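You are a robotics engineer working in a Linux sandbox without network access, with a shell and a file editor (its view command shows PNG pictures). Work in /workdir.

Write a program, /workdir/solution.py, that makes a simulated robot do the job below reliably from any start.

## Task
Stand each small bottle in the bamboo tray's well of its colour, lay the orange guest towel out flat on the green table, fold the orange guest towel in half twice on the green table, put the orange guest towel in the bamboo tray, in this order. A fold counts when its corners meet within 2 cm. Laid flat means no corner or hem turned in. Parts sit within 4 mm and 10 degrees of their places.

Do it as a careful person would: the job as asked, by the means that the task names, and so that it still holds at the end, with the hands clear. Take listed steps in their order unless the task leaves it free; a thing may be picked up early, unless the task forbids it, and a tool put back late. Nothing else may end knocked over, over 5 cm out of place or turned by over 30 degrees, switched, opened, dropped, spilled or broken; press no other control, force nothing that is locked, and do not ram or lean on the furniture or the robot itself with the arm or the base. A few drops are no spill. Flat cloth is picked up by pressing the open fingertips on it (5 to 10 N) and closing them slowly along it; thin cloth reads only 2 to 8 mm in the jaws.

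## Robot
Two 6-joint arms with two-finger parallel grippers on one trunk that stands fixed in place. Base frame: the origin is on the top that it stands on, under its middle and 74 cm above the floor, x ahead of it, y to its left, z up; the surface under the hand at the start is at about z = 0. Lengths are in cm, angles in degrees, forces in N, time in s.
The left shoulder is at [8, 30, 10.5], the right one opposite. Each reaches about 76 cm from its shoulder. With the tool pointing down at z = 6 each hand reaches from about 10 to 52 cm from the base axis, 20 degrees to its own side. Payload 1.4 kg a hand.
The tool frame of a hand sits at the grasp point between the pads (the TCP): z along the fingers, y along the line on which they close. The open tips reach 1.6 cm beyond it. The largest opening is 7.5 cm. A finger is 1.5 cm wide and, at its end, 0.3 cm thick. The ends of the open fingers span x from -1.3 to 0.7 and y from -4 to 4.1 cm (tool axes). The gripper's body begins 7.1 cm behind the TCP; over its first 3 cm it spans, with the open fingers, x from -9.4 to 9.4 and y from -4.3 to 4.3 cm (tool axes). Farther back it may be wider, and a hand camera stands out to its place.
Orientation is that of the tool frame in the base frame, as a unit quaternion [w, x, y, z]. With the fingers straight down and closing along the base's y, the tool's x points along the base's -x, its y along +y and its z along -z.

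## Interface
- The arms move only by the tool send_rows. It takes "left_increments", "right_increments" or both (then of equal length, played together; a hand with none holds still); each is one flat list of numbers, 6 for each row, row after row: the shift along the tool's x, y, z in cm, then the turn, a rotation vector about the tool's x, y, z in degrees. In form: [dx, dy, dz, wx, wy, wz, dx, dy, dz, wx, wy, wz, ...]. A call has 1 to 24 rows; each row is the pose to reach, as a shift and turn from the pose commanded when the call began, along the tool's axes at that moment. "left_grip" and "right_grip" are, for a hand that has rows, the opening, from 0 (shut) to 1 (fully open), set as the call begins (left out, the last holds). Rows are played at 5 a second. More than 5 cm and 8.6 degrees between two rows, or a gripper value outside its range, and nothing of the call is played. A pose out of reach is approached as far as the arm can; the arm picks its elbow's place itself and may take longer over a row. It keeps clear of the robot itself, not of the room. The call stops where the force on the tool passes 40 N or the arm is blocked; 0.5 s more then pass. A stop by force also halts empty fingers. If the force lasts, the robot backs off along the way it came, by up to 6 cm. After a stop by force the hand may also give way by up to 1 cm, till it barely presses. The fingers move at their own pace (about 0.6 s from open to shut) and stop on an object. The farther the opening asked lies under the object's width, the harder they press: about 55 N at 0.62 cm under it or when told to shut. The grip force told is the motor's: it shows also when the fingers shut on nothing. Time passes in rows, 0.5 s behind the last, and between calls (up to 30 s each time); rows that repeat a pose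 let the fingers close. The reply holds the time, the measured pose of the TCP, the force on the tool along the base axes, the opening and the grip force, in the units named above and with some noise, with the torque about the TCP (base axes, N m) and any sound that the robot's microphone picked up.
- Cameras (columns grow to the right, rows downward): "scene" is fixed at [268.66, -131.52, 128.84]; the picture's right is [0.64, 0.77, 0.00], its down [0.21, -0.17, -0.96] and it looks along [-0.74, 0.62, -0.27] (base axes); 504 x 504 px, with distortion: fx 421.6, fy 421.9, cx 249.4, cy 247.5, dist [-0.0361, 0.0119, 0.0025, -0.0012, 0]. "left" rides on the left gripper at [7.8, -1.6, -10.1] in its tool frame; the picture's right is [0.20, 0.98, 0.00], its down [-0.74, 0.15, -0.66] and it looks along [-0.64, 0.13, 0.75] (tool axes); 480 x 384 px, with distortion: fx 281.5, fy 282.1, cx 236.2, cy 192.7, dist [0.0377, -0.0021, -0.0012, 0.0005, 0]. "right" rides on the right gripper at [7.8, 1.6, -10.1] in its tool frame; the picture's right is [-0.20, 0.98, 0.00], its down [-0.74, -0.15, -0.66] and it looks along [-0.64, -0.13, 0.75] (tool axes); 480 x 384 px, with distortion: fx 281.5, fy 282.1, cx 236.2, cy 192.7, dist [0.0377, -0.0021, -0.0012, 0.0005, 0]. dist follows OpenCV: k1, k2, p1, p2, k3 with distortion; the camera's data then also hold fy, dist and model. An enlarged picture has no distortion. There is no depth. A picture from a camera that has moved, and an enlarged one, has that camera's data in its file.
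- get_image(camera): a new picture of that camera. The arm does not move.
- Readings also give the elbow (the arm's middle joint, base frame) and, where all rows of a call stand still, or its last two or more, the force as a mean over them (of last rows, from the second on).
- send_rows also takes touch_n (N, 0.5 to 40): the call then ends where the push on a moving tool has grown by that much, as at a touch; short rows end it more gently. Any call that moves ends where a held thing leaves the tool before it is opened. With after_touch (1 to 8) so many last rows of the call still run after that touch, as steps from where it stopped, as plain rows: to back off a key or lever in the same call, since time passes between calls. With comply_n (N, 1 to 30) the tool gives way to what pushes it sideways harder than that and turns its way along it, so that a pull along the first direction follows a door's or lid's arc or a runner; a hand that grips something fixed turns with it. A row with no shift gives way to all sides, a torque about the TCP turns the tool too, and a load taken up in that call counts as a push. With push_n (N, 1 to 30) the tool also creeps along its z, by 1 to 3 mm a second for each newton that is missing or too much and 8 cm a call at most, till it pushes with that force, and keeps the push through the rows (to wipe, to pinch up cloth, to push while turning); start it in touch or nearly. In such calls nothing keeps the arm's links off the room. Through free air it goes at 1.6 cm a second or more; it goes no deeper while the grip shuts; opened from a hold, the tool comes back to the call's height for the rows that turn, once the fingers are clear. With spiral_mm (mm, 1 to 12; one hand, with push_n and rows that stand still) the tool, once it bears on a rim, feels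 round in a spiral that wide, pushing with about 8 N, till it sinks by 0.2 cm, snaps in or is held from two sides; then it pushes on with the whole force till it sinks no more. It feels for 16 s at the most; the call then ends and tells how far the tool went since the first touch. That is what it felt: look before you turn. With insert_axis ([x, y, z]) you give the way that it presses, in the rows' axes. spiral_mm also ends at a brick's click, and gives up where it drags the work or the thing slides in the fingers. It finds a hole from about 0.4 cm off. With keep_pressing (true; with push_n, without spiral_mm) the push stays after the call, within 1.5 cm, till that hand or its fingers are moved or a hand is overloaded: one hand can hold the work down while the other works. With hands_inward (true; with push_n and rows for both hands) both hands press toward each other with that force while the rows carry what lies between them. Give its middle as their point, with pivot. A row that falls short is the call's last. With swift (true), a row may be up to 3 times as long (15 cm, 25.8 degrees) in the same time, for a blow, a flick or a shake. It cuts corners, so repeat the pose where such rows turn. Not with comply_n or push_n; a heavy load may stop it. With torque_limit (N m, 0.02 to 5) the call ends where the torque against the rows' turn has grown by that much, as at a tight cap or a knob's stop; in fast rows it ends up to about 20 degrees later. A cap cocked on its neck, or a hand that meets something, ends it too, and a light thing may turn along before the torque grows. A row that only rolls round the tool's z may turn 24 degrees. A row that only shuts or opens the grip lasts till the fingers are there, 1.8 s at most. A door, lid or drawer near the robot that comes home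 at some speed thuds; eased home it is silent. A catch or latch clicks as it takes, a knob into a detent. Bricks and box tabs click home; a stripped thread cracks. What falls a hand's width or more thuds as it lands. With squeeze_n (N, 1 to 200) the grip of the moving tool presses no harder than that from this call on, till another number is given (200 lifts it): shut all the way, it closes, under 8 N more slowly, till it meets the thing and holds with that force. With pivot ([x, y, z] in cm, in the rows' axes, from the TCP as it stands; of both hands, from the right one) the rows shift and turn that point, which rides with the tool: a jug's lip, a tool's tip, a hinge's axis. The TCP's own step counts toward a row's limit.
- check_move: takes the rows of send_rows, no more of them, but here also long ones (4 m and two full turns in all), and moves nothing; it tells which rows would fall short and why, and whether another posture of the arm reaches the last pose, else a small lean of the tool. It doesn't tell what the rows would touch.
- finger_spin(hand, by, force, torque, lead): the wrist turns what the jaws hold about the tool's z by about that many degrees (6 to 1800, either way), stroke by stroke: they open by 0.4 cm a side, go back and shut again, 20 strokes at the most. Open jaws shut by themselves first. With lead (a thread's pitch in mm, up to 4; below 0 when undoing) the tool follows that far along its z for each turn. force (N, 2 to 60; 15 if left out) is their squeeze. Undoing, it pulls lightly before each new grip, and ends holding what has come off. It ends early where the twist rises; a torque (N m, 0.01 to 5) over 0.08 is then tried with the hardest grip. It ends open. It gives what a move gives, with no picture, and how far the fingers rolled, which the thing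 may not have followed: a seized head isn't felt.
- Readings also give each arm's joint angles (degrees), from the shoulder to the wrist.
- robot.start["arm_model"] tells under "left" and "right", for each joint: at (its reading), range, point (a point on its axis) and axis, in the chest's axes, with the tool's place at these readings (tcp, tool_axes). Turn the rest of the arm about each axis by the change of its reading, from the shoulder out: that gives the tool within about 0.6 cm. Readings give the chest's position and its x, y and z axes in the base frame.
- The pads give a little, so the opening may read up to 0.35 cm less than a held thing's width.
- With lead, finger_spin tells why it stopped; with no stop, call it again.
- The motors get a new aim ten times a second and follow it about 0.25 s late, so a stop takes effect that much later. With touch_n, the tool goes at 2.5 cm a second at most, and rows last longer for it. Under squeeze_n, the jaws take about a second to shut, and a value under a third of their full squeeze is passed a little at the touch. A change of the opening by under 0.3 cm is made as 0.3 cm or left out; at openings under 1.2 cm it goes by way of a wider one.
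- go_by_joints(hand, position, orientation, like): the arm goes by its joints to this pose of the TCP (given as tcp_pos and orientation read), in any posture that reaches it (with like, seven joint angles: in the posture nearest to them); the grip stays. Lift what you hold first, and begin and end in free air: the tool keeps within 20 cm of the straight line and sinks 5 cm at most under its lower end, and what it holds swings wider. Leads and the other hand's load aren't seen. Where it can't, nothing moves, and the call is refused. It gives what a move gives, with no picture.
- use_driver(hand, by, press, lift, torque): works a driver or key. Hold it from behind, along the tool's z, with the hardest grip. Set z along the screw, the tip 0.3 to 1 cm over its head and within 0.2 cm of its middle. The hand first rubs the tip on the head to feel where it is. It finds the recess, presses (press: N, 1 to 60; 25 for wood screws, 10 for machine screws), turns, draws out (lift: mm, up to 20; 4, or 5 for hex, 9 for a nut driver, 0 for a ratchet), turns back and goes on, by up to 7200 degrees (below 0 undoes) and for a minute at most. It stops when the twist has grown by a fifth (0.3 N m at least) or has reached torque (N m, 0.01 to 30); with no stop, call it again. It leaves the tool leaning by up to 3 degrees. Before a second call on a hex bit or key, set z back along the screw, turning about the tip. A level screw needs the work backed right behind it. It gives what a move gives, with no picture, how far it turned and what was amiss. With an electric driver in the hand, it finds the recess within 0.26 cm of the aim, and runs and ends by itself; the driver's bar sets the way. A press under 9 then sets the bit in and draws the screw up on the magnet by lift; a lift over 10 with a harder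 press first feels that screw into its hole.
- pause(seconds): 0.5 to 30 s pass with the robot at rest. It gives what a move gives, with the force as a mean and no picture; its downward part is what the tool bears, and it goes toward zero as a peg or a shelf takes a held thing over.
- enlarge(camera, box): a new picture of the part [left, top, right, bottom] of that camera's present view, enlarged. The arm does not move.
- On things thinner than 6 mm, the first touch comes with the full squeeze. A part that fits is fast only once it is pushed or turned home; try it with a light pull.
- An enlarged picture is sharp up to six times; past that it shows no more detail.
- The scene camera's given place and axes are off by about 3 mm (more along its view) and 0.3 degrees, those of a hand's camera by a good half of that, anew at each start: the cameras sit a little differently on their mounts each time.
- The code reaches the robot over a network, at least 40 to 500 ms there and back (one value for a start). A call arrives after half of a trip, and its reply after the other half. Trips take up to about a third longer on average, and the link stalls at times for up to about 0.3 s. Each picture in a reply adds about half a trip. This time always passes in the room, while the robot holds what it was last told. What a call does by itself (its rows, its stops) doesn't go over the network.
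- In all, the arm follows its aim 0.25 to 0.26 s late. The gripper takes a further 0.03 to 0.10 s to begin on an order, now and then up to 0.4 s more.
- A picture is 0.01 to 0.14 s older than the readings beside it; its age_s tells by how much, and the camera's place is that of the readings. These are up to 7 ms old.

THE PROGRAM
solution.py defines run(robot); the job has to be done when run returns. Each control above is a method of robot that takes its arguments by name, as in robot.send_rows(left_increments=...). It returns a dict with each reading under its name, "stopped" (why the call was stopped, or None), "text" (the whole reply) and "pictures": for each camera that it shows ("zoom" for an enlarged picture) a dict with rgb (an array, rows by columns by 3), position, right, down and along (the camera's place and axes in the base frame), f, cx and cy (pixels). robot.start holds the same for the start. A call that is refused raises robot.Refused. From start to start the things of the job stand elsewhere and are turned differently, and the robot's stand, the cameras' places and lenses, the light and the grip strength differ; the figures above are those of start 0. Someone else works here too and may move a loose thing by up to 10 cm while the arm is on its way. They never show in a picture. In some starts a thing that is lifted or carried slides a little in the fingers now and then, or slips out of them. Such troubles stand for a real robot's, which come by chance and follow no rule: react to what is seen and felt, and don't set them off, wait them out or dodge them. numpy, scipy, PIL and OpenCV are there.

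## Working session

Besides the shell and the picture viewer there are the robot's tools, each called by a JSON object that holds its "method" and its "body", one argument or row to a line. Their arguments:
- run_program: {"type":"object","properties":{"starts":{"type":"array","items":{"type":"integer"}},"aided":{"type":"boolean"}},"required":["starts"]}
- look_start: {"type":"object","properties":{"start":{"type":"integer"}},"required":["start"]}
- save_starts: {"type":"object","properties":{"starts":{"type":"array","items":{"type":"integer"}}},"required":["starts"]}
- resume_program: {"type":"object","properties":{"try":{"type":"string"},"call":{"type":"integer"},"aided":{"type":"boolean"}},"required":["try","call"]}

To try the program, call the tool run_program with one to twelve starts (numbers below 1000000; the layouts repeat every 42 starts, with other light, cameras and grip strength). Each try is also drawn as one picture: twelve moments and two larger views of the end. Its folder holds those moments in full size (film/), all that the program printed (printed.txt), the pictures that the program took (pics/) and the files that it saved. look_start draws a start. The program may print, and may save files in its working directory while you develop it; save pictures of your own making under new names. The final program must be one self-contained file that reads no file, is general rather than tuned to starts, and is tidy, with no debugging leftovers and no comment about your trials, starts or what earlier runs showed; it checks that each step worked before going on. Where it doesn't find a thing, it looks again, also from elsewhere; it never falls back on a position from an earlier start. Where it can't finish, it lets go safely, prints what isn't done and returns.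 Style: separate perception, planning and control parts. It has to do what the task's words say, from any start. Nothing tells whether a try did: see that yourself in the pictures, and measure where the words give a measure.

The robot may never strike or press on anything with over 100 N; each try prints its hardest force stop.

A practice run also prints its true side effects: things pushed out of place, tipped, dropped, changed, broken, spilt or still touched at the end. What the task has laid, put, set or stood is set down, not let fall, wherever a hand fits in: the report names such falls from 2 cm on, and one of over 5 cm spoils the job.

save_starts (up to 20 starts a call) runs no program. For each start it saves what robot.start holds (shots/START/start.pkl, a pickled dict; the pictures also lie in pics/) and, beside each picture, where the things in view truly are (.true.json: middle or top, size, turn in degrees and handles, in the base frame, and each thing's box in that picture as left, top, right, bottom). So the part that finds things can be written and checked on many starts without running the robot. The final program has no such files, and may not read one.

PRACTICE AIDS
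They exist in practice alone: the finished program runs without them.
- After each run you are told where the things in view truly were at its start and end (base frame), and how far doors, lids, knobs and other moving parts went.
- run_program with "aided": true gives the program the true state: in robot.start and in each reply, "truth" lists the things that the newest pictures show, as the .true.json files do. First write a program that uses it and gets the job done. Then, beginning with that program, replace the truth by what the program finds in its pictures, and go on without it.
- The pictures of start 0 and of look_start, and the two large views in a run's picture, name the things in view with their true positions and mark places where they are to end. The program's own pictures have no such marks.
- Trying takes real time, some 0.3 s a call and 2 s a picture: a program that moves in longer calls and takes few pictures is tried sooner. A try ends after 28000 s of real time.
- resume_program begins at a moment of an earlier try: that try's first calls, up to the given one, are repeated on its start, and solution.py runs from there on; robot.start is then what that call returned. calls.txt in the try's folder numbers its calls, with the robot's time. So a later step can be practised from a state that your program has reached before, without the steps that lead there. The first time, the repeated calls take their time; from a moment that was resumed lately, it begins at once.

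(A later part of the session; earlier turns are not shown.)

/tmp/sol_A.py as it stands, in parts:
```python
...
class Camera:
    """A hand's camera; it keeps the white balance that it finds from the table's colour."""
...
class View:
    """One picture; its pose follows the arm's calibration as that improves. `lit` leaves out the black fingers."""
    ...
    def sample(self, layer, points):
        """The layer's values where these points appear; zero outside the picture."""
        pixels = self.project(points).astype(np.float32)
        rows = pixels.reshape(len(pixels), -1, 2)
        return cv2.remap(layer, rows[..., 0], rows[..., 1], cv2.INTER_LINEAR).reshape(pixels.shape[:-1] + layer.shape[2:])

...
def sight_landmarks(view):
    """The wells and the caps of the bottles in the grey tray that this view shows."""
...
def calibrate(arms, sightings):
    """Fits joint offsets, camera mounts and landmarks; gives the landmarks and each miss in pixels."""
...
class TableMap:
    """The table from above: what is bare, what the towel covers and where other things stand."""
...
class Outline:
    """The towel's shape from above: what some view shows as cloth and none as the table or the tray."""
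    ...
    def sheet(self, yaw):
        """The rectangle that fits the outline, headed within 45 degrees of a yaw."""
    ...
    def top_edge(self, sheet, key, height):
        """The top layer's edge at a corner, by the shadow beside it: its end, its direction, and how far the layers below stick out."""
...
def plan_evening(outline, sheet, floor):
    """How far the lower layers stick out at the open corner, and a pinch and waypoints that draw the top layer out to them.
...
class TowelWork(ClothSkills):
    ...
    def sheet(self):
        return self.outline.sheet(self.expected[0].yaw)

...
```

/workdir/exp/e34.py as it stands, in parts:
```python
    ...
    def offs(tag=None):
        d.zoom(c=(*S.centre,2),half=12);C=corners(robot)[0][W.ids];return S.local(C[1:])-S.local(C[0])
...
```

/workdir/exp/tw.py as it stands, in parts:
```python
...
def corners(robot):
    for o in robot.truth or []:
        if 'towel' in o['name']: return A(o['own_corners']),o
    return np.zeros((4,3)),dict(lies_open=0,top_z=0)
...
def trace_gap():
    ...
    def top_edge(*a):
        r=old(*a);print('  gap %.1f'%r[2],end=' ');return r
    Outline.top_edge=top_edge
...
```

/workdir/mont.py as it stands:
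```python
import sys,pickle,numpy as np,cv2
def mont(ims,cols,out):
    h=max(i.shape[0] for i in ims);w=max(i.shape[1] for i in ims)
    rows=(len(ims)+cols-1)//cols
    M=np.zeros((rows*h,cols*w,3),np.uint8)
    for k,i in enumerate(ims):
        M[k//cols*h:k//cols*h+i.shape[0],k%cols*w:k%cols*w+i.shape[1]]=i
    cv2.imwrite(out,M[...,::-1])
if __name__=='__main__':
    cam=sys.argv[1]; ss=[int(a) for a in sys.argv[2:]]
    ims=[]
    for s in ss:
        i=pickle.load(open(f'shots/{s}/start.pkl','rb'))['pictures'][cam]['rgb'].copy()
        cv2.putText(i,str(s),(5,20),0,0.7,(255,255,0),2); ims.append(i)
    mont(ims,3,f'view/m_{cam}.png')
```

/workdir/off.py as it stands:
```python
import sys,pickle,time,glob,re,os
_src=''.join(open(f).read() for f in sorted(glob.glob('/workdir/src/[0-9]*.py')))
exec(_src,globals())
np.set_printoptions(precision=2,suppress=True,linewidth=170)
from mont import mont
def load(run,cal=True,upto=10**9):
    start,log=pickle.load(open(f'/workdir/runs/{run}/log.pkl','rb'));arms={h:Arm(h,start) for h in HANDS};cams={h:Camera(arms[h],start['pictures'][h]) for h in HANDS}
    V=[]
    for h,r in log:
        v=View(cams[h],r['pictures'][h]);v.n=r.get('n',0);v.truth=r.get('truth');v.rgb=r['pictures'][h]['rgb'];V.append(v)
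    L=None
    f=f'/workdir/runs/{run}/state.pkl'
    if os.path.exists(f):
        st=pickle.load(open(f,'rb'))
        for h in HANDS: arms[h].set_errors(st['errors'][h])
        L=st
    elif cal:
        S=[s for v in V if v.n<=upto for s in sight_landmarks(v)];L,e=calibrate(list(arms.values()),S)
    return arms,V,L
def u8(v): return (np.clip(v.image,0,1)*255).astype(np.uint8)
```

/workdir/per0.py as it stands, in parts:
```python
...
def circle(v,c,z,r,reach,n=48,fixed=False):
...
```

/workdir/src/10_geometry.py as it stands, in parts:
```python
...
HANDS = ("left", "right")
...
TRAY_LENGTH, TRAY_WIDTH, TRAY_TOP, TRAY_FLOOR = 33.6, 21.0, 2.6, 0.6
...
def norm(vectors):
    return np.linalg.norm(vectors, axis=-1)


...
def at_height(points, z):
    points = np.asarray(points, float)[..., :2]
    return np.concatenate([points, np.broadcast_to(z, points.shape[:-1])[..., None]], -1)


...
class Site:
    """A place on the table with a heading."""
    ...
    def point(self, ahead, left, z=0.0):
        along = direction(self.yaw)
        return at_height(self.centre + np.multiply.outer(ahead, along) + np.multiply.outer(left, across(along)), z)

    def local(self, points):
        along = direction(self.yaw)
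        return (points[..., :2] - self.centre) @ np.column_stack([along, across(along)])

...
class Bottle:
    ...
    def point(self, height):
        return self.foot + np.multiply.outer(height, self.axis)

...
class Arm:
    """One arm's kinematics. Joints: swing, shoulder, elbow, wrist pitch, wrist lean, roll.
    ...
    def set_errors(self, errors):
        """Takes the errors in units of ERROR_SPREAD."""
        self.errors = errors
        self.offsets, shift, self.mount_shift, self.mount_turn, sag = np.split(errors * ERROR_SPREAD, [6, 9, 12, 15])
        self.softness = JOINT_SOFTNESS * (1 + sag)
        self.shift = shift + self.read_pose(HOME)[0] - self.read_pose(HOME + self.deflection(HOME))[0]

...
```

```bash
cd /workdir; cat > t99.py <<'E'
import numpy as np,itertools
R={5909:[[46.6,49.1,2.6],[46.2,47.4,2.1],[46.1,46.7,1.6],[45.6,47.0,0.9]],
7363:[[48.4,13.7,0.9],[48.1,12.9,1.4],[48.6,12.2,2.1],[49.4,13.4,2.8]],
1992:[[49.1,28.1,0.9],[49.3,27.0,1.4],[49.5,26.7,1.9],[49.2,28.3,2.8]],
3567:[[35.3,48.5,0.9],[35.0,47.6,1.4],[34.9,47.4,1.9],[34.8,48.4,2.7]],
5739:[[46.8,29.9,0.9],[46.7,28.8,1.3],[47.4,28.4,1.8],[48.4,29.8,2.6]],
2972:[[42.7,3.0,2.6],[42.0,1.3,1.9],[42.3,2.6,1.4],[42.1,2.8,0.9]],
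7097:[[45.1,48.7,2.5],[44.7,46.4,2.0],[44.5,46.9,1.4],[44.6,47.3,0.9]],
7254:[[50.9,26.4,0.9],[50.6,25.1,0.9],[51.0,24.6,1.7],[50.2,25.6,2.6]],
246:[[52.7,16.7,0.9],[52.2,16.6,1.5],[51.5,14.8,1.3],[52.3,16.3,2.5]],
8164:[[44.6,33.2,1.4],[44.8,33.8,0.9],[45.3,34.6,2.7],[44.9,32.8,1.8]]}
for s,C in R.items():
    C=np.array(C);C=C[C[:,2].argsort(kind='stable')];d=lambda i,j:np.linalg.norm((C[i]-C[j])[:2])
    print(s,'all %.2f'%max(d(i,j) for i,j in itertools.combinations(range(4),2)),'| 01 %.1f 23 %.1f 12 %.1f 03 %.1f 02 %.1f 13 %.1f'%(d(0,1),d(2,3),d(1,2),d(0,3),d(0,2),d(1,3)),'| from mean %.1f'%np.linalg.norm(C[:,:2]-C[:,:2].mean(0),axis=1).max())
E
python3 t99.py; ls runs/074_start7097 runs/074_start7097/pics | head -30; ls -la --time-style=full-iso runs/074_start*/film.png
```

```text
5909 all 2.45 | 01 0.6 23 1.7 12 0.7 03 2.3 02 0.7 13 2.5 | from mean 1.6
7363 all 1.51 | 01 0.9 23 1.4 12 0.9 03 1.0 02 1.5 13 1.4 | from mean 0.9
1992 all 1.63 | 01 1.1 23 1.6 12 0.4 03 0.2 02 1.5 13 1.3 | from mean 0.9
3567 all 1.17 | 01 0.9 23 1.0 12 0.2 03 0.5 02 1.2 13 0.8 | from mean 0.6
5739 all 1.97 | 01 1.1 23 1.7 12 0.8 03 1.6 02 1.6 13 2.0 | from mean 1.2
2972 all 1.84 | 01 0.3 23 1.8 12 1.3 03 0.6 02 1.5 13 0.6 | from mean 1.2
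7097 all 2.33 | 01 0.4 23 2.3 12 0.5 03 1.5 02 0.9 13 1.9 | from mean 1.4
7254 all 1.80 | 01 1.3 23 1.3 12 0.6 03 1.1 02 1.8 13 0.6 | from mean 1.0
246 all 2.25 | 01 2.2 23 0.3 12 1.9 03 0.6 02 0.5 13 1.7 | from mean 1.5
8164 all 1.84 | 01 0.6 23 1.8 12 0.5 03 0.9 02 1.0 13 1.6 | from mean 1.1
runs/074_start7097:
calls.txt
film
film.png
pics
printed.txt
solution.py

runs/074_start7097/pics:
000_left.json
000_left.png
000_right.json
000_right.png
000_scene.json
000_scene.png
006_left.json
006_left.png
010_left.json
010_left.png
016_left.json
016_left.png
021_left.json
021_left.png
024_left.json
024_left.png
031_right.json
031_right.png
035_right.json
035_right.png
038_right.json
-rw-r--r-- 1 agent agent  829295 1970-01-01 00:00:00.000000000 +0000 runs/074_start1992/film.png
-rw-r--r-- 1 agent agent 1110940 1970-01-01 00:00:00.000000000 +0000 runs/074_start246/film.png
-rw-r--r-- 1 agent agent 1110858 1970-01-01 00:00:00.000000000 +0000 runs/074_start2972/film.png
-rw-r--r-- 1 agent agent 1087299 1970-01-01 00:00:00.000000000 +0000 runs/074_start3567/film.png
-rw-r--r-- 1 agent agent  914756 1970-01-01 00:00:00.000000000 +0000 runs/074_start5739/film.png
-rw-r--r-- 1 agent agent  978148 1970-01-01 00:00:00.000000000 +0000 runs/074_start5909/film.png
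-rw-r--r-- 1 agent agent 1026092 1970-01-01 00:00:00.000000000 +0000 runs/074_start7097/film.png
-rw-r--r-- 1 agent agent  817585 1970-01-01 00:00:00.000000000 +0000 runs/074_start7254/film.png
-rw-r--r-- 1 agent agent 1145050 1970-01-01 00:00:00.000000000 +0000 runs/074_start7363/film.png
-rw-r--r-- 1 agent agent  976746 1970-01-01 00:00:00.000000000 +0000 runs/074_start8164/film.png
```

View /workdir/runs/074_start7097/film.png

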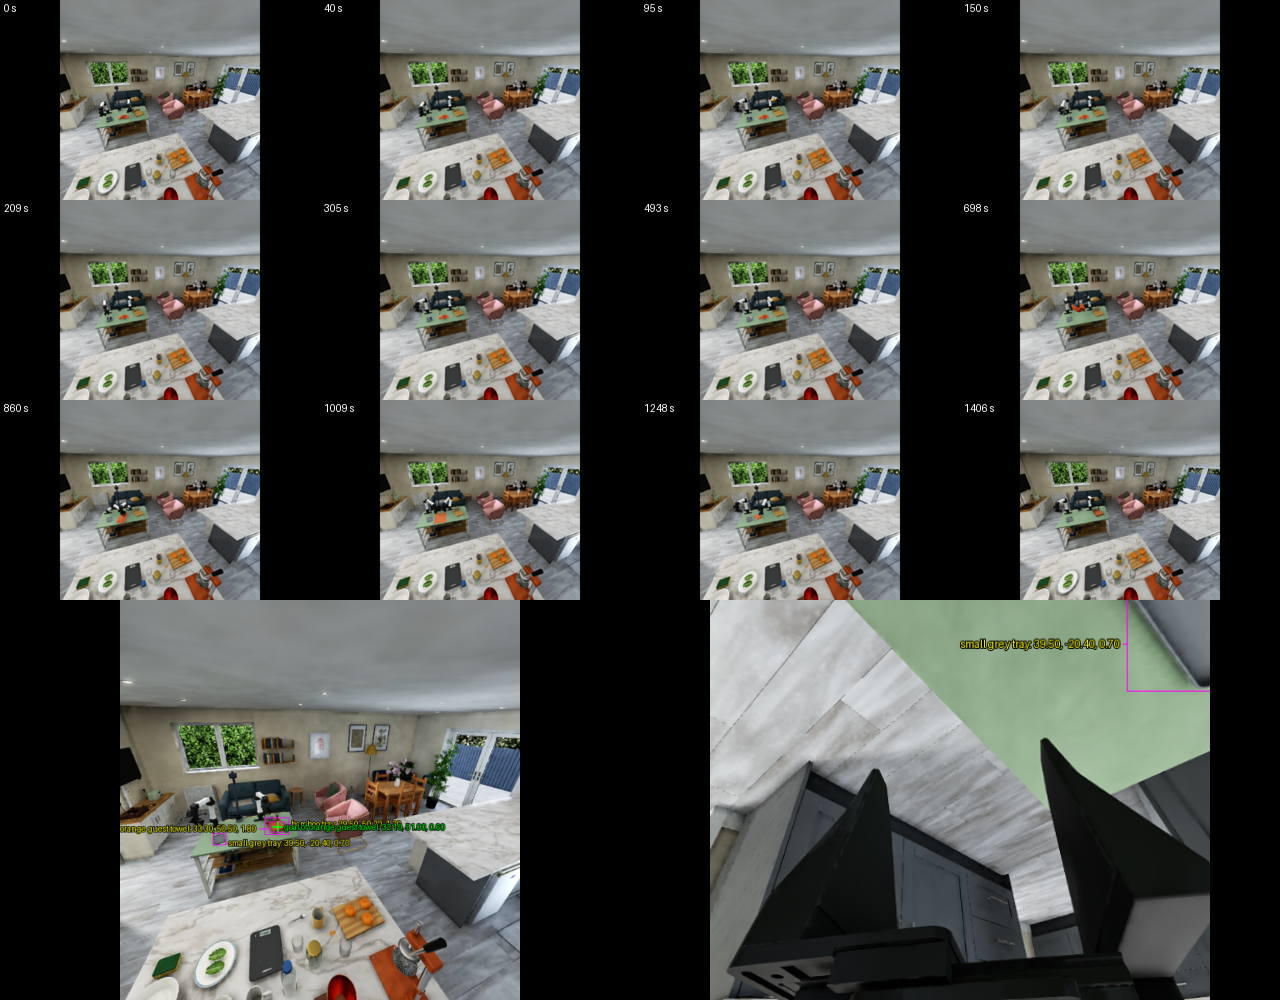

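```bash
cd /workdir; grep -n "^class Camera" -A75 src/20_perception.py; cat runs/074_start7097/pics/006_left.json; tail -42 runs/074_start7097/calls.txt | cut -c1-150
```

```text
25:class Camera:
26-    """A hand's camera; it keeps the white balance that it finds from the table's colour."""
27-
28-    def __init__(self, arm, picture):
29-        self.arm = arm
30-        self.lens = np.array([[picture["f"], 0, picture["cx"]], [0, picture["fy"], picture["cy"]], [0, 0, 1.0]])
31-        self.distortion = np.array(picture["dist"], float)
32-        self.table = TABLE_SHADE
33-
34-    def balanced(self, rgb):
35-        """The picture with its brightness, warmth and strength of colour set by the table's."""
36-        logs = np.log((rgb.astype(np.float32) + 3) / 258) @ LOG_CHANNELS
37-        light, green, warm = np.moveaxis(cv2.blur(logs, (5, 5)), -1, 0)
38-        table = (light > -1.2) & (green > 0.075) & (green < 0.33) & (np.abs(warm - TABLE_SHADE[2]) < 0.27)
39-        if table.mean() > 0.04:
40-            self.table = np.median(logs[table], axis=0)
41-        strength = np.clip(TABLE_SHADE[1] / self.table[1], 0.75, 1.8)
42-        logs = (logs - self.table) * [1, strength, strength] + TABLE_SHADE
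43-        return np.exp(logs @ np.linalg.inv(LOG_CHANNELS)).astype(np.float32)
44-
45-    def project(self, pose, points):
46-        local = (np.asarray(points, float) - pose[0]) @ pose[1]
47-        x, y = np.moveaxis(local[..., :2] / np.maximum(local[..., 2:], 1e-3), -1, 0)
48-        k1, k2, p1, p2, k3 = self.distortion
49-        square = np.minimum(x * x + y * y, 2.0)
50-        radial = 1 + square * (k1 + square * (k2 + square * k3))
51-        bent = np.stack([x * radial + 2 * p1 * x * y + p2 * (square + 2 * x * x),
52-                         y * radial + 2 * p2 * x * y + p1 * (square + 2 * y * y)], -1)
53-        bent[(local[..., 2] < 1) | (square >= 2.0)] = 9.0
54-        return bent * np.diag(self.lens)[:2] + self.lens[:2, 2]
55-
56-
57-class View:
58-    """One picture; its pose follows the arm's calibration as that improves. `lit` leaves out the black fingers."""
59-
60-    def __init__(self, camera, picture):
61-        self.camera = camera
62-        self.joints = camera.arm.picture_joints(picture)
63-        self.image = camera.balanced(picture["rgb"])
64-        self.hsv = to_hsv(cv2.GaussianBlur(self.image, (0, 0), 0.7))
65-        self.lit = 1 - cv2.dilate(opened(self.hsv[2] < np.where(self.hsv[1] < 0.35, 0.46, 0.3), 4).astype(np.float32), round_kernel(3))
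66-
67-    @property
68-    def pose(self):
69-        return self.camera.arm.camera(self.joints)
70-
71-    def mask(self, shade):
72-        """The pixels of a shade. Bamboo in shadow is nearly orange, but darker and yellower than the towel."""
73-        mask = shade_mask(self.hsv, *SHADES[shade])
74-        if shade in ("yellow", "bamboo"):
75-            mask &= (self.hsv[0] + 45 * self.hsv[1] > 74) == (shade == "yellow")
76-        if shade == "towel" and mask.any():
77-            hue, _, value = np.median(self.hsv[:, mask & (self.hsv[2] >= np.median(self.hsv[2][mask]))], axis=1)
78-            mask &= (self.hsv[0] < hue + 5) | (self.hsv[2] > 0.8 * value)
79-        return mask * (self.lit if shade in ("towel", "ground", "bamboo") else np.float32(1))
80-
81-    def project(self, points):
82-        return self.camera.project(self.pose, points)
83-
84-    def on_plane(self, pixels, z):
85-        place, axes = self.pose
86-        flat = cv2.undistortPoints(np.array(pixels, float).reshape(-1, 1, 2), self.camera.lens, self.camera.distortion)
87-        rays = np.column_stack([flat[:, 0], np.ones(len(flat))]) @ axes.T
88-        points = place + rays * (z - place[2]) / np.minimum(rays[:, 2:], -1e-3)
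89-        return points.reshape(np.shape(pixels)[:-1] + (3,))
90-
91-    def sample(self, layer, points):
92-        """The layer's values where these points appear; zero outside the picture."""
93-        pixels = self.project(points).astype(np.float32)
94-        rows = pixels.reshape(len(pixels), -1, 2)
95-        return cv2.remap(layer, rows[..., 0], rows[..., 1], cv2.INTER_LINEAR).reshape(pixels.shape[:-1] + layer.shape[2:])
96-
97-    def patches(self, shade, z, least_pixels=12):
98-        """Where the patches of a shade lie on a level plane, within the arms' reach."""
99-        joined = cv2.dilate(self.mask(shade).astype(np.uint8), np.ones((5, 5), np.uint8))
100-        count, labels, _, centres = cv2.connectedComponentsWithStats(joined)
{"position": [25.75, 50.09, 36.7], "right": [-0.0074, -0.9823, 0.1875], "down": [-0.9957, -0.01, -0.0915], "along": [0.0917, -0.1873, -0.978], "f": 281.5, "cx": 236.2, "cy": 192.7, "fy": 282.1, "dist": [0.0377, -0.0021, -0.0012, 0.0005, 0], "model": "radial", "age_s": 0.033}650 1330.8 s send_rows
651 1331.7 s send_rows
652 1331.9 s get_image
653 1335.5 s send_rows
654 1336.4 s send_rows
655 1336.7 s get_image
656 1342.2 s send_rows
657 1344.5 s send_rows
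658 1344.7 s get_image
659 1347.0 s send_rows
660 1348.3 s send_rows
661 1352.3 s send_rows
662 1353.6 s send_rows
663 1355.0 s send_rows
664 1356.8 s send_rows
665 1358.3 s send_rows
666 1359.8 s send_rows
667 1361.6 s send_rows
668 1363.3 s send_rows
669 1364.9 s send_rows
670 1366.4 s send_rows
671 1368.4 s send_rows
672 1369.8 s send_rows
673 1371.1 s send_rows
674 1376.3 s send_rows
675 1377.2 s send_rows
676 1377.5 s get_image
677 1379.8 s send_rows
678 1380.7 s send_rows
679 1380.9 s get_image
680 1385.9 s send_rows
681 1388.8 s send_rows
682 1389.8 s send_rows
683 1390.0 s get_image
684 1394.9 s send_rows
685 1395.8 s send_rows
686 1396.0 s get_image
687 1397.8 s send_rows
688 1398.7 s send_rows
689 1398.9 s get_image
690 1402.6 s send_rows
691 1406.3 s send_rows
```

{"method": "save_starts", "body": {
  "starts": [7097]
}}

```text
shots/7097: start.pkl, pics/000_scene.true.json, pics/000_right.true.json, pics/000_left.true.json
```

```bash
cd /workdir; export OMP_NUM_THREADS=1; cat > cl.py <<'E'
from off import *
import json
from PIL import Image
A=np.array
exec(open('t99.py').read().split('for s,C in')[0])
START=pickle.load(open('shots/7097/start.pkl','rb'))
def pic(f):
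    j=json.load(open(f[:-4]+'.json'));j={k:(A(v) if isinstance(v,list) else v) for k,v in j.items()};j['rgb']=A(Image.open(f).convert('RGB'));return j
def cload(s,batch='074'):
    d=f'runs/{batch}_start{s}';arms={h:Arm(h,START) for h in HANDS};cams={h:Camera(arms[h],pic(f'{d}/pics/000_{h}.png')) for h in HANDS};V=[]
    for f in sorted(glob.glob(d+'/pics/*.png'),key=lambda f:int(os.path.basename(f).split('_')[0])):
        n,h=os.path.basename(f)[:-4].split('_')
        if int(n) and h in HANDS: V.append((int(n),h,f))
    def mk(e):
        v=View(cams[e[1]],pic(e[2]));v.n=e[0];v.h=e[1];return v
    c=f'/tmp/cal_{batch}_{s}.pkl'
    first=[mk(e) for e in V[:31]]
    if os.path.exists(c): E=pickle.load(open(c,'rb'));[arms[h].set_errors(E[h]) for h in HANDS]
    else:
        calibrate(list(arms.values()),[x for v in first for x in sight_landmarks(v)]);pickle.dump({h:arms[h].errors for h in HANDS},open(c,'wb'))
    T={int(l.split()[0]):float(l.split()[1]) for l in open(d+'/calls.txt') if l[0].isdigit()}
    return arms,V,mk,TableMap(first[:10]),T
if __name__=='__main__':
    for s in eval(sys.argv[1]):
        t=time.time();arms,V,mk,tab,T=cload(s);print(s,len(V),round(time.time()-t),' '.join(f'{n}{h[0]}' for n,h,f in V[-48:]),flush=True)
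E
(python3 cl.py '[5909,7097,246,5739,2972]' > /tmp/c1.txt 2>&1 &); python3 cl.py '[7363,1992,3567,7254,8164]'; sleep 3; cat /tmp/c1.txt
```

```text
7363 141 12 432r 435r 439l 440r 471r 474r 477r 481l 482r 491l 492r 503r 506r 509l 528r 532r 535r 539l 558r 561r 564l 583r 586r 589r 593l 594r 610l 611r 624r 627r 630r 649r 652r 655r 658r 662l 665l 669l 673l 692l 695l 698l 718l 722l 725l 729l 732l 735l
1992 124 11 336l 339l 343r 346r 349r 353l 358r 363r 366r 369r 372r 376r 381l 382r 424r 427r 432l 433r 463r 466r 469r 475l 476r 484l 485r 496r 500r 503l 521r 524r 529l 530r 544l 545r 560r 563r 566l 584r 588r 592l 595l 599l 603l 623l 626l 630l 633l 636l
3567 157 13 553l 554r 566l 570l 573l 576l 579l 584l 603l 606l 611l 620l 623l 626l 630l 638l 641l 644l 648l 666l 669l 672l 675l 678l 683l 684r 701l 702r 717l 720l 723l 726l 730l 733l 751l 754l 757l 760l 763l 767l 772l 775l 779l 798l 802l 806l 811l 814l
7254 130 13 369r 373r 378r 381r 385r 388r 392l 393r 433r 436r 439r 443l 444r 473r 476r 481l 482r 491l 492r 503r 506r 509l 529r 532r 535l 554r 557r 560l 579r 582r 586l 587r 601l 602r 616r 619r 623l 643r 646r 650l 653l 657l 660l 680l 683l 687l 690l 694l
8164 217 11 1024l 1027l 1030l 1034l 1035r 1076l 1079l 1083l 1084r 1114l 1117l 1120l 1124l 1125r 1133l 1134r 1146l 1149l 1152l 1155l 1158l 1161l 1179l 1183l 1188l 1189r 1204l 1205r 1220l 1223l 1226l 1244l 1247l 1251l 1255l 1258l 1262l 1282l 1285l 1288l 1306l 1310l 1313l 1331l 1334l 1339l 1343l 1346l
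5909 191 12 832l 833r 842l 843r 854l 857l 860l 863l 866l 869l 887l 891l 894l 897l 900l 904l 905r 924l 925r 940l 944l 947l 950l 953l 956l 974l 977l 980l 983l 986l 990l 993l 996l 1001l 1020l 1023l 1026l 1044l 1047l 1050l 1069l 1072l 1075l 1093l 1097l 1101l 1104l 1107l
7097 139 11 418l 421l 425l 428l 432l 433r 476l 479l 482l 486l 487r 524l 527l 530l 534l 535r 544l 545r 556l 559l 563l 581l 584l 588l 589r 604l 605r 621r 624r 627l 646r 649r 653l 656l 659l 662l 682l 685l 688l 707l 710l 713l 716l 734l 737l 742l 745l 748l
246 120 14 320l 325l 330l 333l 336l 340r 344r 347r 352l 359r 362r 366l 367r 409r 412r 415r 420l 421r 453r 456r 459r 464l 465r 473l 474r 486r 489r 492l 511r 514r 518l 519r 533l 534r 548r 551r 554r 573r 576r 580l 583l 587l 591l 611l 614l 618l 621l 625l
5739 169 11 532r 536l 540r 544r 549r 553r 556r 559r 562r 566l 567r 608r 612r 616l 617r 647r 650r 653r 658l 659r 668l 669r 680r 683r 686l 705r 708r 712l 713r 727l 728r 743r 746r 749l 767r 770r 775l 779l 782l 785l 804l 807l 811l 830l 833l 838l 842l 845l
2972 137 13 385r 390l 391r 437r 442r 446l 447r 455l 456r 468r 471r 474r 477r 480r 484l 502r 505r 510l 511r 524l 525r 539r 543r 546r 549r 568r 571r 574r 577r 580r 584l 587l 591l 597r 616l 619l 622l 641l 644l 647l 666l 669l 672l 690l 693l 697l 700l 705l
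```

```bash
cd /workdir; export OMP_NUM_THREADS=1; cat > t100.py <<'E'
from cl import *
G={7097:[[556,559],[581,584],[621,624],[646,649],[682,685],[707,710,713],[734,737]],
5909:[[854,857,860,863,866],[887,891,894,897,900],[940,944,947,950,953],[974,977,980,983,986],[1020,1023],[1044,1047],[1069,1072],[1093,1097]],
246:[[486,489],[511,514],[548,551],[573,576],[611,614]],
5739:[[680,683],[705,708],[743,746],[767,770],[804,807],[830,833]],
2972:[[468,471,474,477,480],[502,505],[539,543,546],[568,571,574,577,580],[616,619],[641,644],[666,669],[690,693]]}
LY={7097:[2,2,4,4,4,4,4],5909:[2,2,4,4,4,4,4,4],246:[2,2,4,4,4],5739:[2,2,4,4,4,4],2972:[2,2,4,4,4,4,4,4]}
rows=[]
for s in eval(sys.argv[1]):
    arms,V,mk,tab,T=cload(s);D={e[0]:e for e in V};ims=[]
    for g,ly in zip(G[s],LY[s]):
        vs=[mk(D[n]) for n in g];o=Outline(vs,tab,ly);S=o.sheet(15);tray=vs[0].h=='l' and 0
        fl=TRAY_FLOOR*(norm(S.centre-A(R[s])[0,:2])<16 and ly==4)
        gap,p,w=plan_evening(o,S,fl);key=(1,1 if ly==2 else -1);end,al,_=o.top_edge(S,key,fl+.5*ly+.2)
        print(s,g[0],ly,'gap %.1f'%gap,'size',S.size.round(1),'yaw %.0f'%S.yaw,'rag %.1f'%S.raggedness,flush=True)
        if ly==2: continue
        F=Site(S.corners[key],S.yaw);aa,bb=np.meshgrid(np.arange(3,-13,-.07),np.arange(9,-3,-.07),indexing='ij');P=at_height(F.point(aa.ravel(),bb.ravel())[:,:2],fl+1.9).reshape(aa.shape+(3,))
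        px=lambda p:tuple(np.round((A([9,3])-F.local(A(p)[:2])[::-1])/.07).astype(int).tolist())
        col=[]
        for v in vs[:2]:
            im=np.ascontiguousarray((np.clip(v.sample(v.image,P)*1.0,0,1)*255).astype(np.uint8))
            cv2.circle(im,px(end),2,(0,0,255),-1);cv2.circle(im,px(end+8*al),2,(0,0,255),-1);cv2.circle(im,px(S.corners[key]),2,(255,255,255),-1)
            if g==G[s][-1]:
                for i,c in enumerate(sorted(R[s],key=lambda c:c[2])): cv2.putText(im,str(i),tuple(np.add(px(c),[-3,3]).tolist()),0,.35,(0,0,0),1)
            cv2.putText(im,f'{s} {g[0]} {gap:.1f}',(2,10),0,.38,(255,255,255),1);col.append(im)
        ims.append(np.vstack(col))
    ims+=[ims[0]*0]*(6-len(ims));rows.append(np.hstack(ims))
cv2.imwrite(sys.argv[2],np.vstack(rows)[...,::-1])
E
(python3 t100.py '[246,5739,2972]' view/b.png > /tmp/c1.txt 2>&1 &); python3 t100.py '[7097,5909]' view/a.png; sleep 6; cat /tmp/c1.txt
```

```text
7097 556 2 gap 1.5 size [21.4 28.2] yaw 5 rag 0.4
7097 581 2 gap 1.4 size [21.1 28. ] yaw 33 rag 0.7
7097 621 4 gap 2.6 size [22.6 14.6] yaw 31 rag 1.1
7097 646 4 gap 1.4 size [22.1 14.4] yaw 33 rag 0.6
7097 682 4 gap 2.1 size [23.3 14.7] yaw 18 rag 1.6
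7097 707 4 gap 1.9 size [22.3 14.2] yaw 18 rag 0.9
7097 734 4 gap 1.9 size [22.6 14.5] yaw 16 rag 1.1
5909 854 2 gap 0.9 size [21.7 28.4] yaw 4 rag 0.5
5909 887 2 gap 1.0 size [20.4 27.4] yaw 37 rag 1.4
5909 940 4 gap 2.0 size [21.9 14.1] yaw 32 rag 1.7
5909 974 4 gap 1.9 size [21.6 14.1] yaw 31 rag 0.9
5909 1020 4 gap 2.9 size [23.4 14.9] yaw 4 rag 0.8
5909 1044 4 gap 2.4 size [23.6 14.6] yaw 6 rag 1.2
5909 1069 4 gap 2.4 size [23.6 14.8] yaw 5 rag 1.2
5909 1093 4 gap 2.4 size [23.  15.4] yaw 4 rag 1.0
246 486 2 gap 0.0 size [21.9 28. ] yaw 3 rag 0.7
246 511 2 gap 0.0 size [21.9 27.8] yaw 20 rag 0.5
246 548 4 gap 2.0 size [22.5 14.5] yaw 17 rag 1.5
246 573 4 gap 1.1 size [22.7 14.4] yaw 18 rag 1.4
246 611 4 gap 1.7 size [23.6 15. ] yaw -8 rag 1.3
5739 680 2 gap 1.4 size [21.4 28.3] yaw -5 rag 0.5
5739 705 2 gap 1.2 size [21.5 28.5] yaw 28 rag 0.5
5739 743 4 gap 2.9 size [22.7 14.6] yaw 28 rag 0.8
5739 767 4 gap 1.0 size [22.6 14.4] yaw 28 rag 0.6
5739 804 4 gap 2.1 size [22.9 14.3] yaw -9 rag 1.1
5739 830 4 gap 1.4 size [23.6 14.8] yaw -13 rag 0.7
2972 468 2 gap 1.0 size [21.4 27.8] yaw 19 rag 1.0
2972 502 2 gap 0.9 size [21.5 27.7] yaw 22 rag 0.8
2972 539 4 gap 2.6 size [22.2 14.8] yaw 20 rag 1.5
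2972 568 4 gap 1.9 size [21.8 14. ] yaw 18 rag 1.3
2972 616 4 gap 2.2 size [23.  15.3] yaw -5 rag 1.0
2972 641 4 gap 2.0 size [23.2 14.7] yaw -6 rag 0.9
2972 666 4 gap 2.1 size [23.3 15.1] yaw -7 rag 1.1
2972 690 4 gap 2.0 size [22.8 15.3] yaw -11 rag 0.8
```

View /workdir/view/a.png

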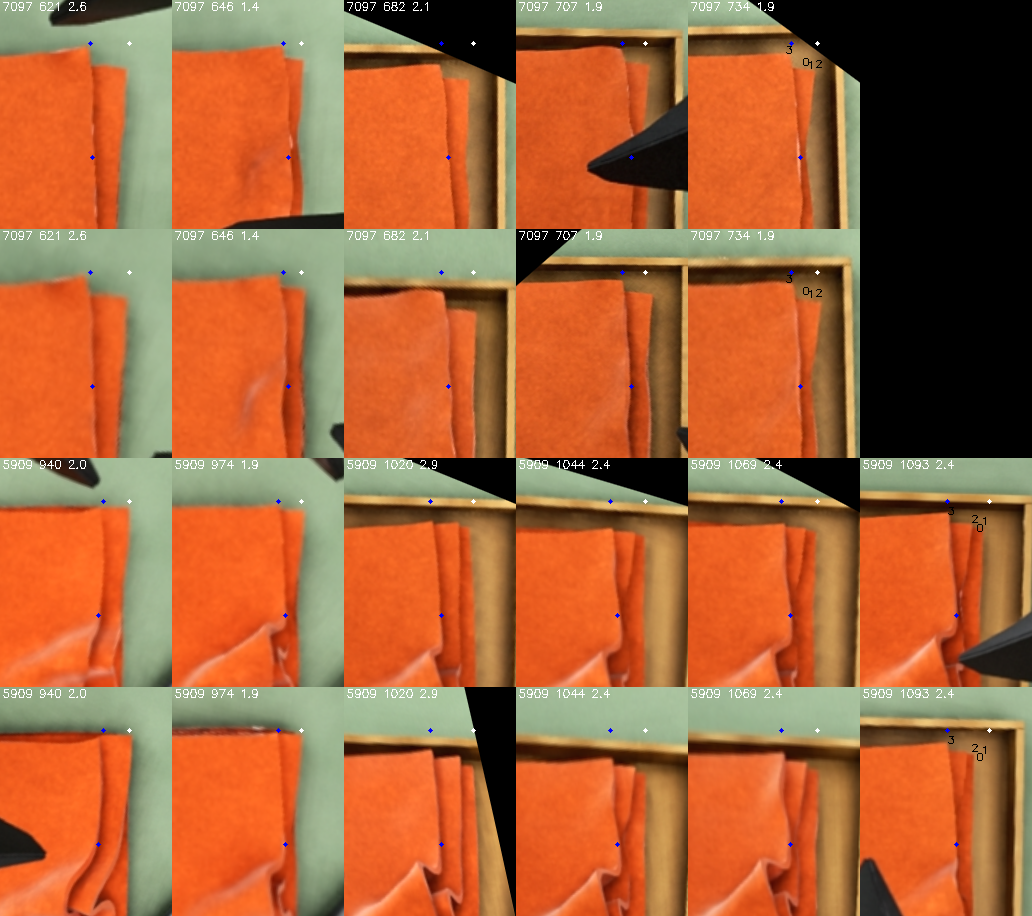

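View /workdir/view/b.png

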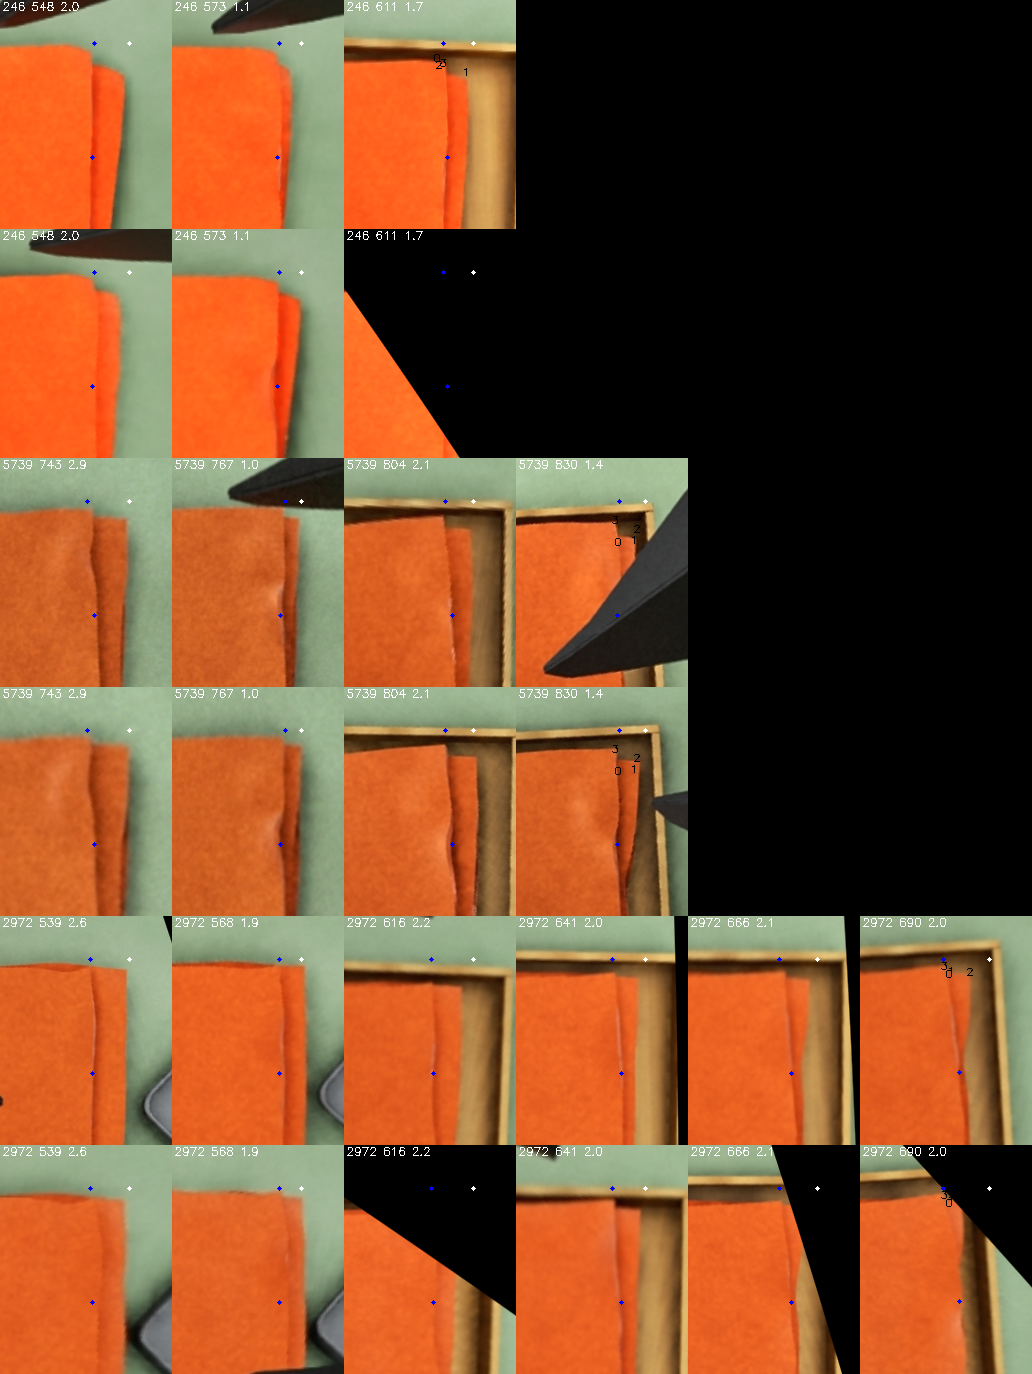

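```bash
cd /workdir; cat > t101.py <<'E'
import numpy as np
exec(open('t99.py').read().split('for s,C in')[0])
MID={5909:(35.9,53.2),7363:(41.7,23.1),1992:(38.5,33.1),3567:(27.2,57.2),5739:(38.9,37.9),2972:(33.1,10.1),7097:(33.3,50.5),7254:(41.3,33.0),246:(42.7,23.6),8164:(35.6,41.0)}
O=[]
for s,C in R.items():
    C=np.array(C);idx=list(range(4))
    lo=C[:,2].argmin()
    if s==7254: lo=0
    hi=C[:,2].argmax();step=1 if (hi-lo)%4==3 else -1
    C=C[[(lo+step*i)%4 for i in range(4)]][:,:2]
    v=C.mean(0)-MID[s];yaw=np.arctan2(v[1],v[0])+np.arctan2(6.3,10.8);F=np.array([[np.cos(yaw),np.sin(yaw)],[-np.sin(yaw),np.cos(yaw)]])
    o=(C-C[0])@F.T;O.append(o);print(s,round(np.degrees(yaw)),o[1:].round(1).tolist(),'2-3',(o[2]-o[3]).round(1))
O=np.array(O);print('mean',O.mean(0).round(2).tolist(),'sd',O.std(0).round(2).tolist(),'2-3',(O[:,2]-O[:,3]).mean(0),(O[:,2]-O[:,3]).std(0))
E
python3 t101.py; grep -h "S[1234]>[234]" runs/07[23]*/printed.txt | sed -e 's/.*\(S[0-9]>[0-9]\)/\1/' | awk '{print}' | sed -e 's/ sz.*off/ off/' > /tmp/offs.txt; python3 - <<'E'
import re,numpy as np,collections
D=collections.defaultdict(list)
for l in open('/tmp/offs.txt'):
    v=re.findall(r'\((-?[\d.]+) (-?[\d.]+)\)',l)
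    if v and np.abs(np.array(v,float)).max()<4: D[l[:4]].append(np.array(v,float))
for k,v in sorted(D.items()):
    v=np.array([x for x in v if x.shape==v[0].shape]);print(k,len(v),'mean',v.mean(0).round(2).tolist(),'sd',v.std(0).round(2).tolist())
E
sed -n 80,110p exp/tw.py
```

```text
5909 1 [[0.5, -0.3], [0.6, 0.4], [1.0, 2.1]] 2-3 [-0.4 -1.7]
7363 -25 [[0.1, -0.9], [0.8, -1.3], [1.0, 0.2]] 2-3 [-0.2 -1.4]
1992 3 [[0.1, -1.1], [0.3, -1.4], [0.1, 0.2]] 2-3 [ 0.2 -1.6]
3567 -20 [[0.0, -0.9], [-0.0, -1.2], [-0.4, -0.3]] 2-3 [ 0.4 -0.9]
5739 -16 [[0.2, -1.1], [1.0, -1.3], [1.6, 0.3]] 2-3 [-0.6 -1.6]
2972 -10 [[0.2, -0.2], [0.2, -1.5], [0.6, 0.3]] 2-3 [-0.4 -1.8]
7097 15 [[-0.2, -0.4], [-0.1, -0.9], [0.8, 1.2]] 2-3 [-1.  -2.1]
7254 -9 [[-0.1, -1.3], [0.4, -1.8], [-0.6, -0.9]] 2-3 [ 0.9 -0.9]
246 -8 [[-0.5, -0.2], [-0.9, -2.1], [-0.3, -0.5]] 2-3 [-0.6 -1.6]
8164 -8 [[-0.1, -0.6], [0.2, -1.0], [0.4, 0.9]] 2-3 [-0.1 -1.8]
mean [[0.0, 0.0], [0.03, -0.7], [0.24, -1.19], [0.42, 0.35]] sd [[0.0, 0.0], [0.25, 0.4], [0.51, 0.62], [0.68, 0.82]] 2-3 [-0.17456003 -1.54763847] [0.53486865 0.37317485]
S1>2 23 mean [[-0.17, -0.99], [0.3, -1.48]] sd [[0.66, 0.81], [0.45, 0.87]]
S2>2 25 mean [[-0.33, -1.08], [0.3, -1.21]] sd [[0.47, 0.34], [0.9, 1.11]]
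S2>3 23 mean [[-0.23, -1.12], [-0.3, -1.47], [-0.33, 0.34]] sd [[0.33, 0.5], [0.58, 0.95], [0.59, 0.84]]
S3>3 30 mean [[-0.14, -1.02], [-0.21, -0.99], [-0.46, 0.22]] sd [[0.26, 0.43], [0.75, 1.21], [0.8, 0.71]]
S3>4 21 mean [[-0.16, -0.87], [0.04, -1.26], [-0.24, 0.24]] sd [[0.38, 0.71], [0.5, 0.92], [0.77, 1.06]]
S4>4 14 mean [[0.02, -0.93], [0.26, -0.95], [0.03, 0.3]] sd [[0.35, 0.22], [0.69, 1.13], [0.63, 1.15]]
        C=st['C'];o=W.outline;S=W.sheet();was=st['stage']
        print(f" n{robot.n} t{k.readings['clock']:.0f} S{was}>{stage} {st['open']}",end='')
        if was or st['open']>.9: print(f" sz {S.size.round(1)} rag {S.raggedness:.1f}",end='')
        if was:
            L=S.local(C);two=W.expected[1]==2;i=np.argsort(C[:,2]+10*(L[:,1]>0)*two);D=norm(C[:,None,:2]-C[:,:2]);E=W.expected[0]
            off=L[i[[1,3]]]-L[i[[0,2]]] if two else L[i[1:]]-L[i[0]]
            print(f' at {S.centre.round()} {S.yaw:.0f} off',*('(%.1f %.1f)'%tuple(p) for p in off),'d',np.sort(D,1)[:,1].max().round(1) if two else D.max().round(1),end='')
            d.zoom(c=(*S.centre,2),half=17)
        print(flush=True)
    def chosen(G):
        print(' ',*(f"c{norm(st['C'][:,:2]-p.point).argmin()}+{norm(st['C'][:,:2]-p.point).min():.0f}" for h,(p,q) in G.items()),end=' ')
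    def stretched(span):
        print(f'span {span:.1f}',end='')
        if verbose: d.zoom(c=(42,W.site.centre[1],22),half=32)
    def folded(sheet,fold,grips):
        print(f'  fold {fold.pull:.0f}',end=' ')
    hook(W,'look',looked);hook(W,'review',reviewed,lambda:st.update(stage=W.stage));hook(W,'seize',lambda r:0,chosen);hook(W,'stretch',stretched);hook(W,'fold',lambda r:0,folded)
    hook(W,'draw_in',lambda r:print(' DRAW',r,end=''));hook(W,'shake_out',lambda r:0,lambda:print('  SHAKE',end=''))
    hook(W,'prepare',lambda r:print('site',W.site.centre,W.site.yaw));hook(W,'shut',lambda r:print('w',*(k.width(h) for h in W.held),end=' '))

def which(robot):
    k=robot.start.get('pictures',{}).get('scene') or robot.get_image(camera='scene')['pictures']['scene']
    return min(CALS,key=lambda n:norm(CALS[n][1]-k['position']))
def snapper(robot,W,d,S):
    def snap(tag,hands=None):
        hands=list(W.held) if hands is None else hands
        C,_=corners(robot);c=np.mean([W.tips(h) for h in hands],0) if hands else C.mean(0)
        d.zoom(c=at_height(c,max(c[2]-8,3)),half=22);C,o=corners(robot)
        f=lambda P:' '.join('(%.1f %.1f %.1f)'%(*S.local(p),p[2]) for p in P)
        print(f'   {tag} {robot.n} C',f(C),'|',f([W.tips(h) for h in hands]),'d %.1f'%norm(C[:,None,:2]-C[:,:2]).max(),o['lies_open'],flush=True)
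    return snap
```

```bash
cd /workdir; grep -l "LayerPinch\|plan_evening" exp/*.py; for r in $(ls -d runs/0[67]*_start* | sed 's/_start.*//' | sort -u); do f=$(ls -d ${r}_start* | head -1); echo "$r $(ls -d ${r}_start* | wc -l) $(grep -h 'run, pull\|LayerPinch(end' $f/solution.py | tr -s ' ' | tr '\n' '|' | cut -c1-220)"; done; grep -h "S[34]>[34]" runs/07[23]*/printed.txt | sed -e 's/ n[0-9]* t[0-9]* / /' -e 's/ sz.*off/ off/' | grep -B1 "S4>4" | cut -c1-130
```

```text
exp/pk.py
runs/060 1 
runs/061 1 
runs/062 1 
runs/063 1 
runs/064 12 
runs/065 12 
runs/066 1 
runs/067 1 
runs/068 1 
runs/069 1 
runs/070 1 
runs/071 1 
runs/072 12  run, pull = (2.5, gap - 0.7) if outline.layers == 2 else (8.0, 3.2)| pinch = LayerPinch(end + run * along, inward, 1, top, -0.2 * outline.layers)|
runs/073 10  run, pull = (2.5, gap - 0.7) if outline.layers == 2 else (8.0, 3.2)| pinch = LayerPinch(end + run * along, inward, 1, top, -0.2 * outline.layers)|
runs/074 10  run, pull = (2.5, gap - 0.7) if outline.layers == 2 else (8.0, 3.2)| pinch = LayerPinch(end + run * along, inward, 1, top, -0.2 * outline.layers)|
  gap 1.6 w 0.86  S3>4 0.25 off (-0.5 -0.7) (-0.1 -1.1) (-0.4 0.5) d 1.6
  gap 2.1 w 0.36  S4>4 0.26 off (-0.6 -0.7) (-0.2 -1.0) (-0.0 0.2) d 1.2
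--
  gap 1.5 w 0.78  S3>4 0.27 off (0.1 -1.2) (0.1 -1.8) (-1.3 -0.4) d 2.0
  gap 1.8 w 0.3  S4>4 0.27 off (0.0 -1.1) (0.1 -1.7) (-0.9 -0.6) d 1.7
--
  gap 2.0 w 0.87  S3>4 0.27 off (-0.4 -0.9) (-0.7 -2.1) (-0.4 -0.3) d 2.2
  gap 2.0 w 0.45  S4>4 0.27 off (-0.5 -0.9) (-0.8 -2.1) (-0.4 -0.6) d 2.3
--
  gap 1.7 w 0.75  S3>4 0.27 off (-0.2 -1.1) (-0.3 -1.8) (-1.7 -0.3) d 2.1
  gap 2.0 w 0.27  S4>4 0.27 off (-0.2 -1.1) (-0.3 -1.7) (-1.5 -1.1) d 1.9
--
  gap 1.5 w 0.62  S3>4 0.27 off (0.2 -0.8) (0.1 -1.4) (-0.3 0.8) d 2.3
  gap 2.1 w 0.26  S4>4 0.27 off (0.3 -0.8) (0.1 -1.5) (0.0 0.3) d 1.8
  gap 1.9 w 0.56  S4>4 0.27 off (0.3 -0.8) (-0.0 -1.4) (0.3 0.5) d 1.9
--
  gap 1.3 w 0.82  S3>4 0.27 off (-0.2 -1.6) (-0.2 -1.8) (0.2 -0.5) d 1.8
  gap 3.0 w 0.23  S4>4 0.27 off (-0.3 -1.6) (-0.2 -1.7) (-0.2 -1.2) d 1.7
--
  gap 1.3 w 0.81  S3>4 0.27 off (0.1 -0.9) (-0.2 -1.5) (-0.4 0.8) d 2.3
  gap 1.8 w 0.27  S4>4 0.27 off (0.1 -0.9) (-0.3 -1.4) (-0.2 0.3) d 1.7
--
  gap 0.1 w 0.79  S3>4 0.27 off (0.6 -0.8) (0.9 -1.5) (0.7 0.2) d 1.7
  gap 1.9 w 0.25  S4>4 0.27 off (0.6 -0.8) (0.8 -1.5) (0.6 -0.1) d 1.7
--
  gap 1.9 w 0.88  S3>4 0.27 off (0.5 -0.8) (1.4 1.5) (0.7 3.0) d 3.8
  gap 3.7 w 0.34  S4>4 0.27 off (0.3 -0.9) (1.4 1.2) (0.7 2.3) d 3.2
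  gap 3.1 w 0.36  S4>4 0.27 off (0.4 -0.9) (1.5 1.2) (0.7 2.3) d 3.2
  gap 3.2 w 0.34  S4>4 0.28 off (0.3 -0.9) (1.3 1.1) (0.9 2.3) d 3.2
--
  gap 1.3 w 0.82  S3>4 0.26 off (0.1 -0.8) (0.1 -1.5) (0.7 0.5) d 2.0
  gap 2.1 w 0.4  S4>4 0.26 off (-0.1 -0.8) (0.0 -1.5) (0.3 -0.3) d 1.5
--
  gap 1.8 w 0.82  S3>4 0.27 off (-0.2 -0.8) (0.3 -1.3) (0.7 0.9) d 2.2
  gap 2.0 w 0.25  S4>4 0.27 off (-0.3 -0.8) (0.3 -1.3) (0.1 -0.1) d 1.3
```

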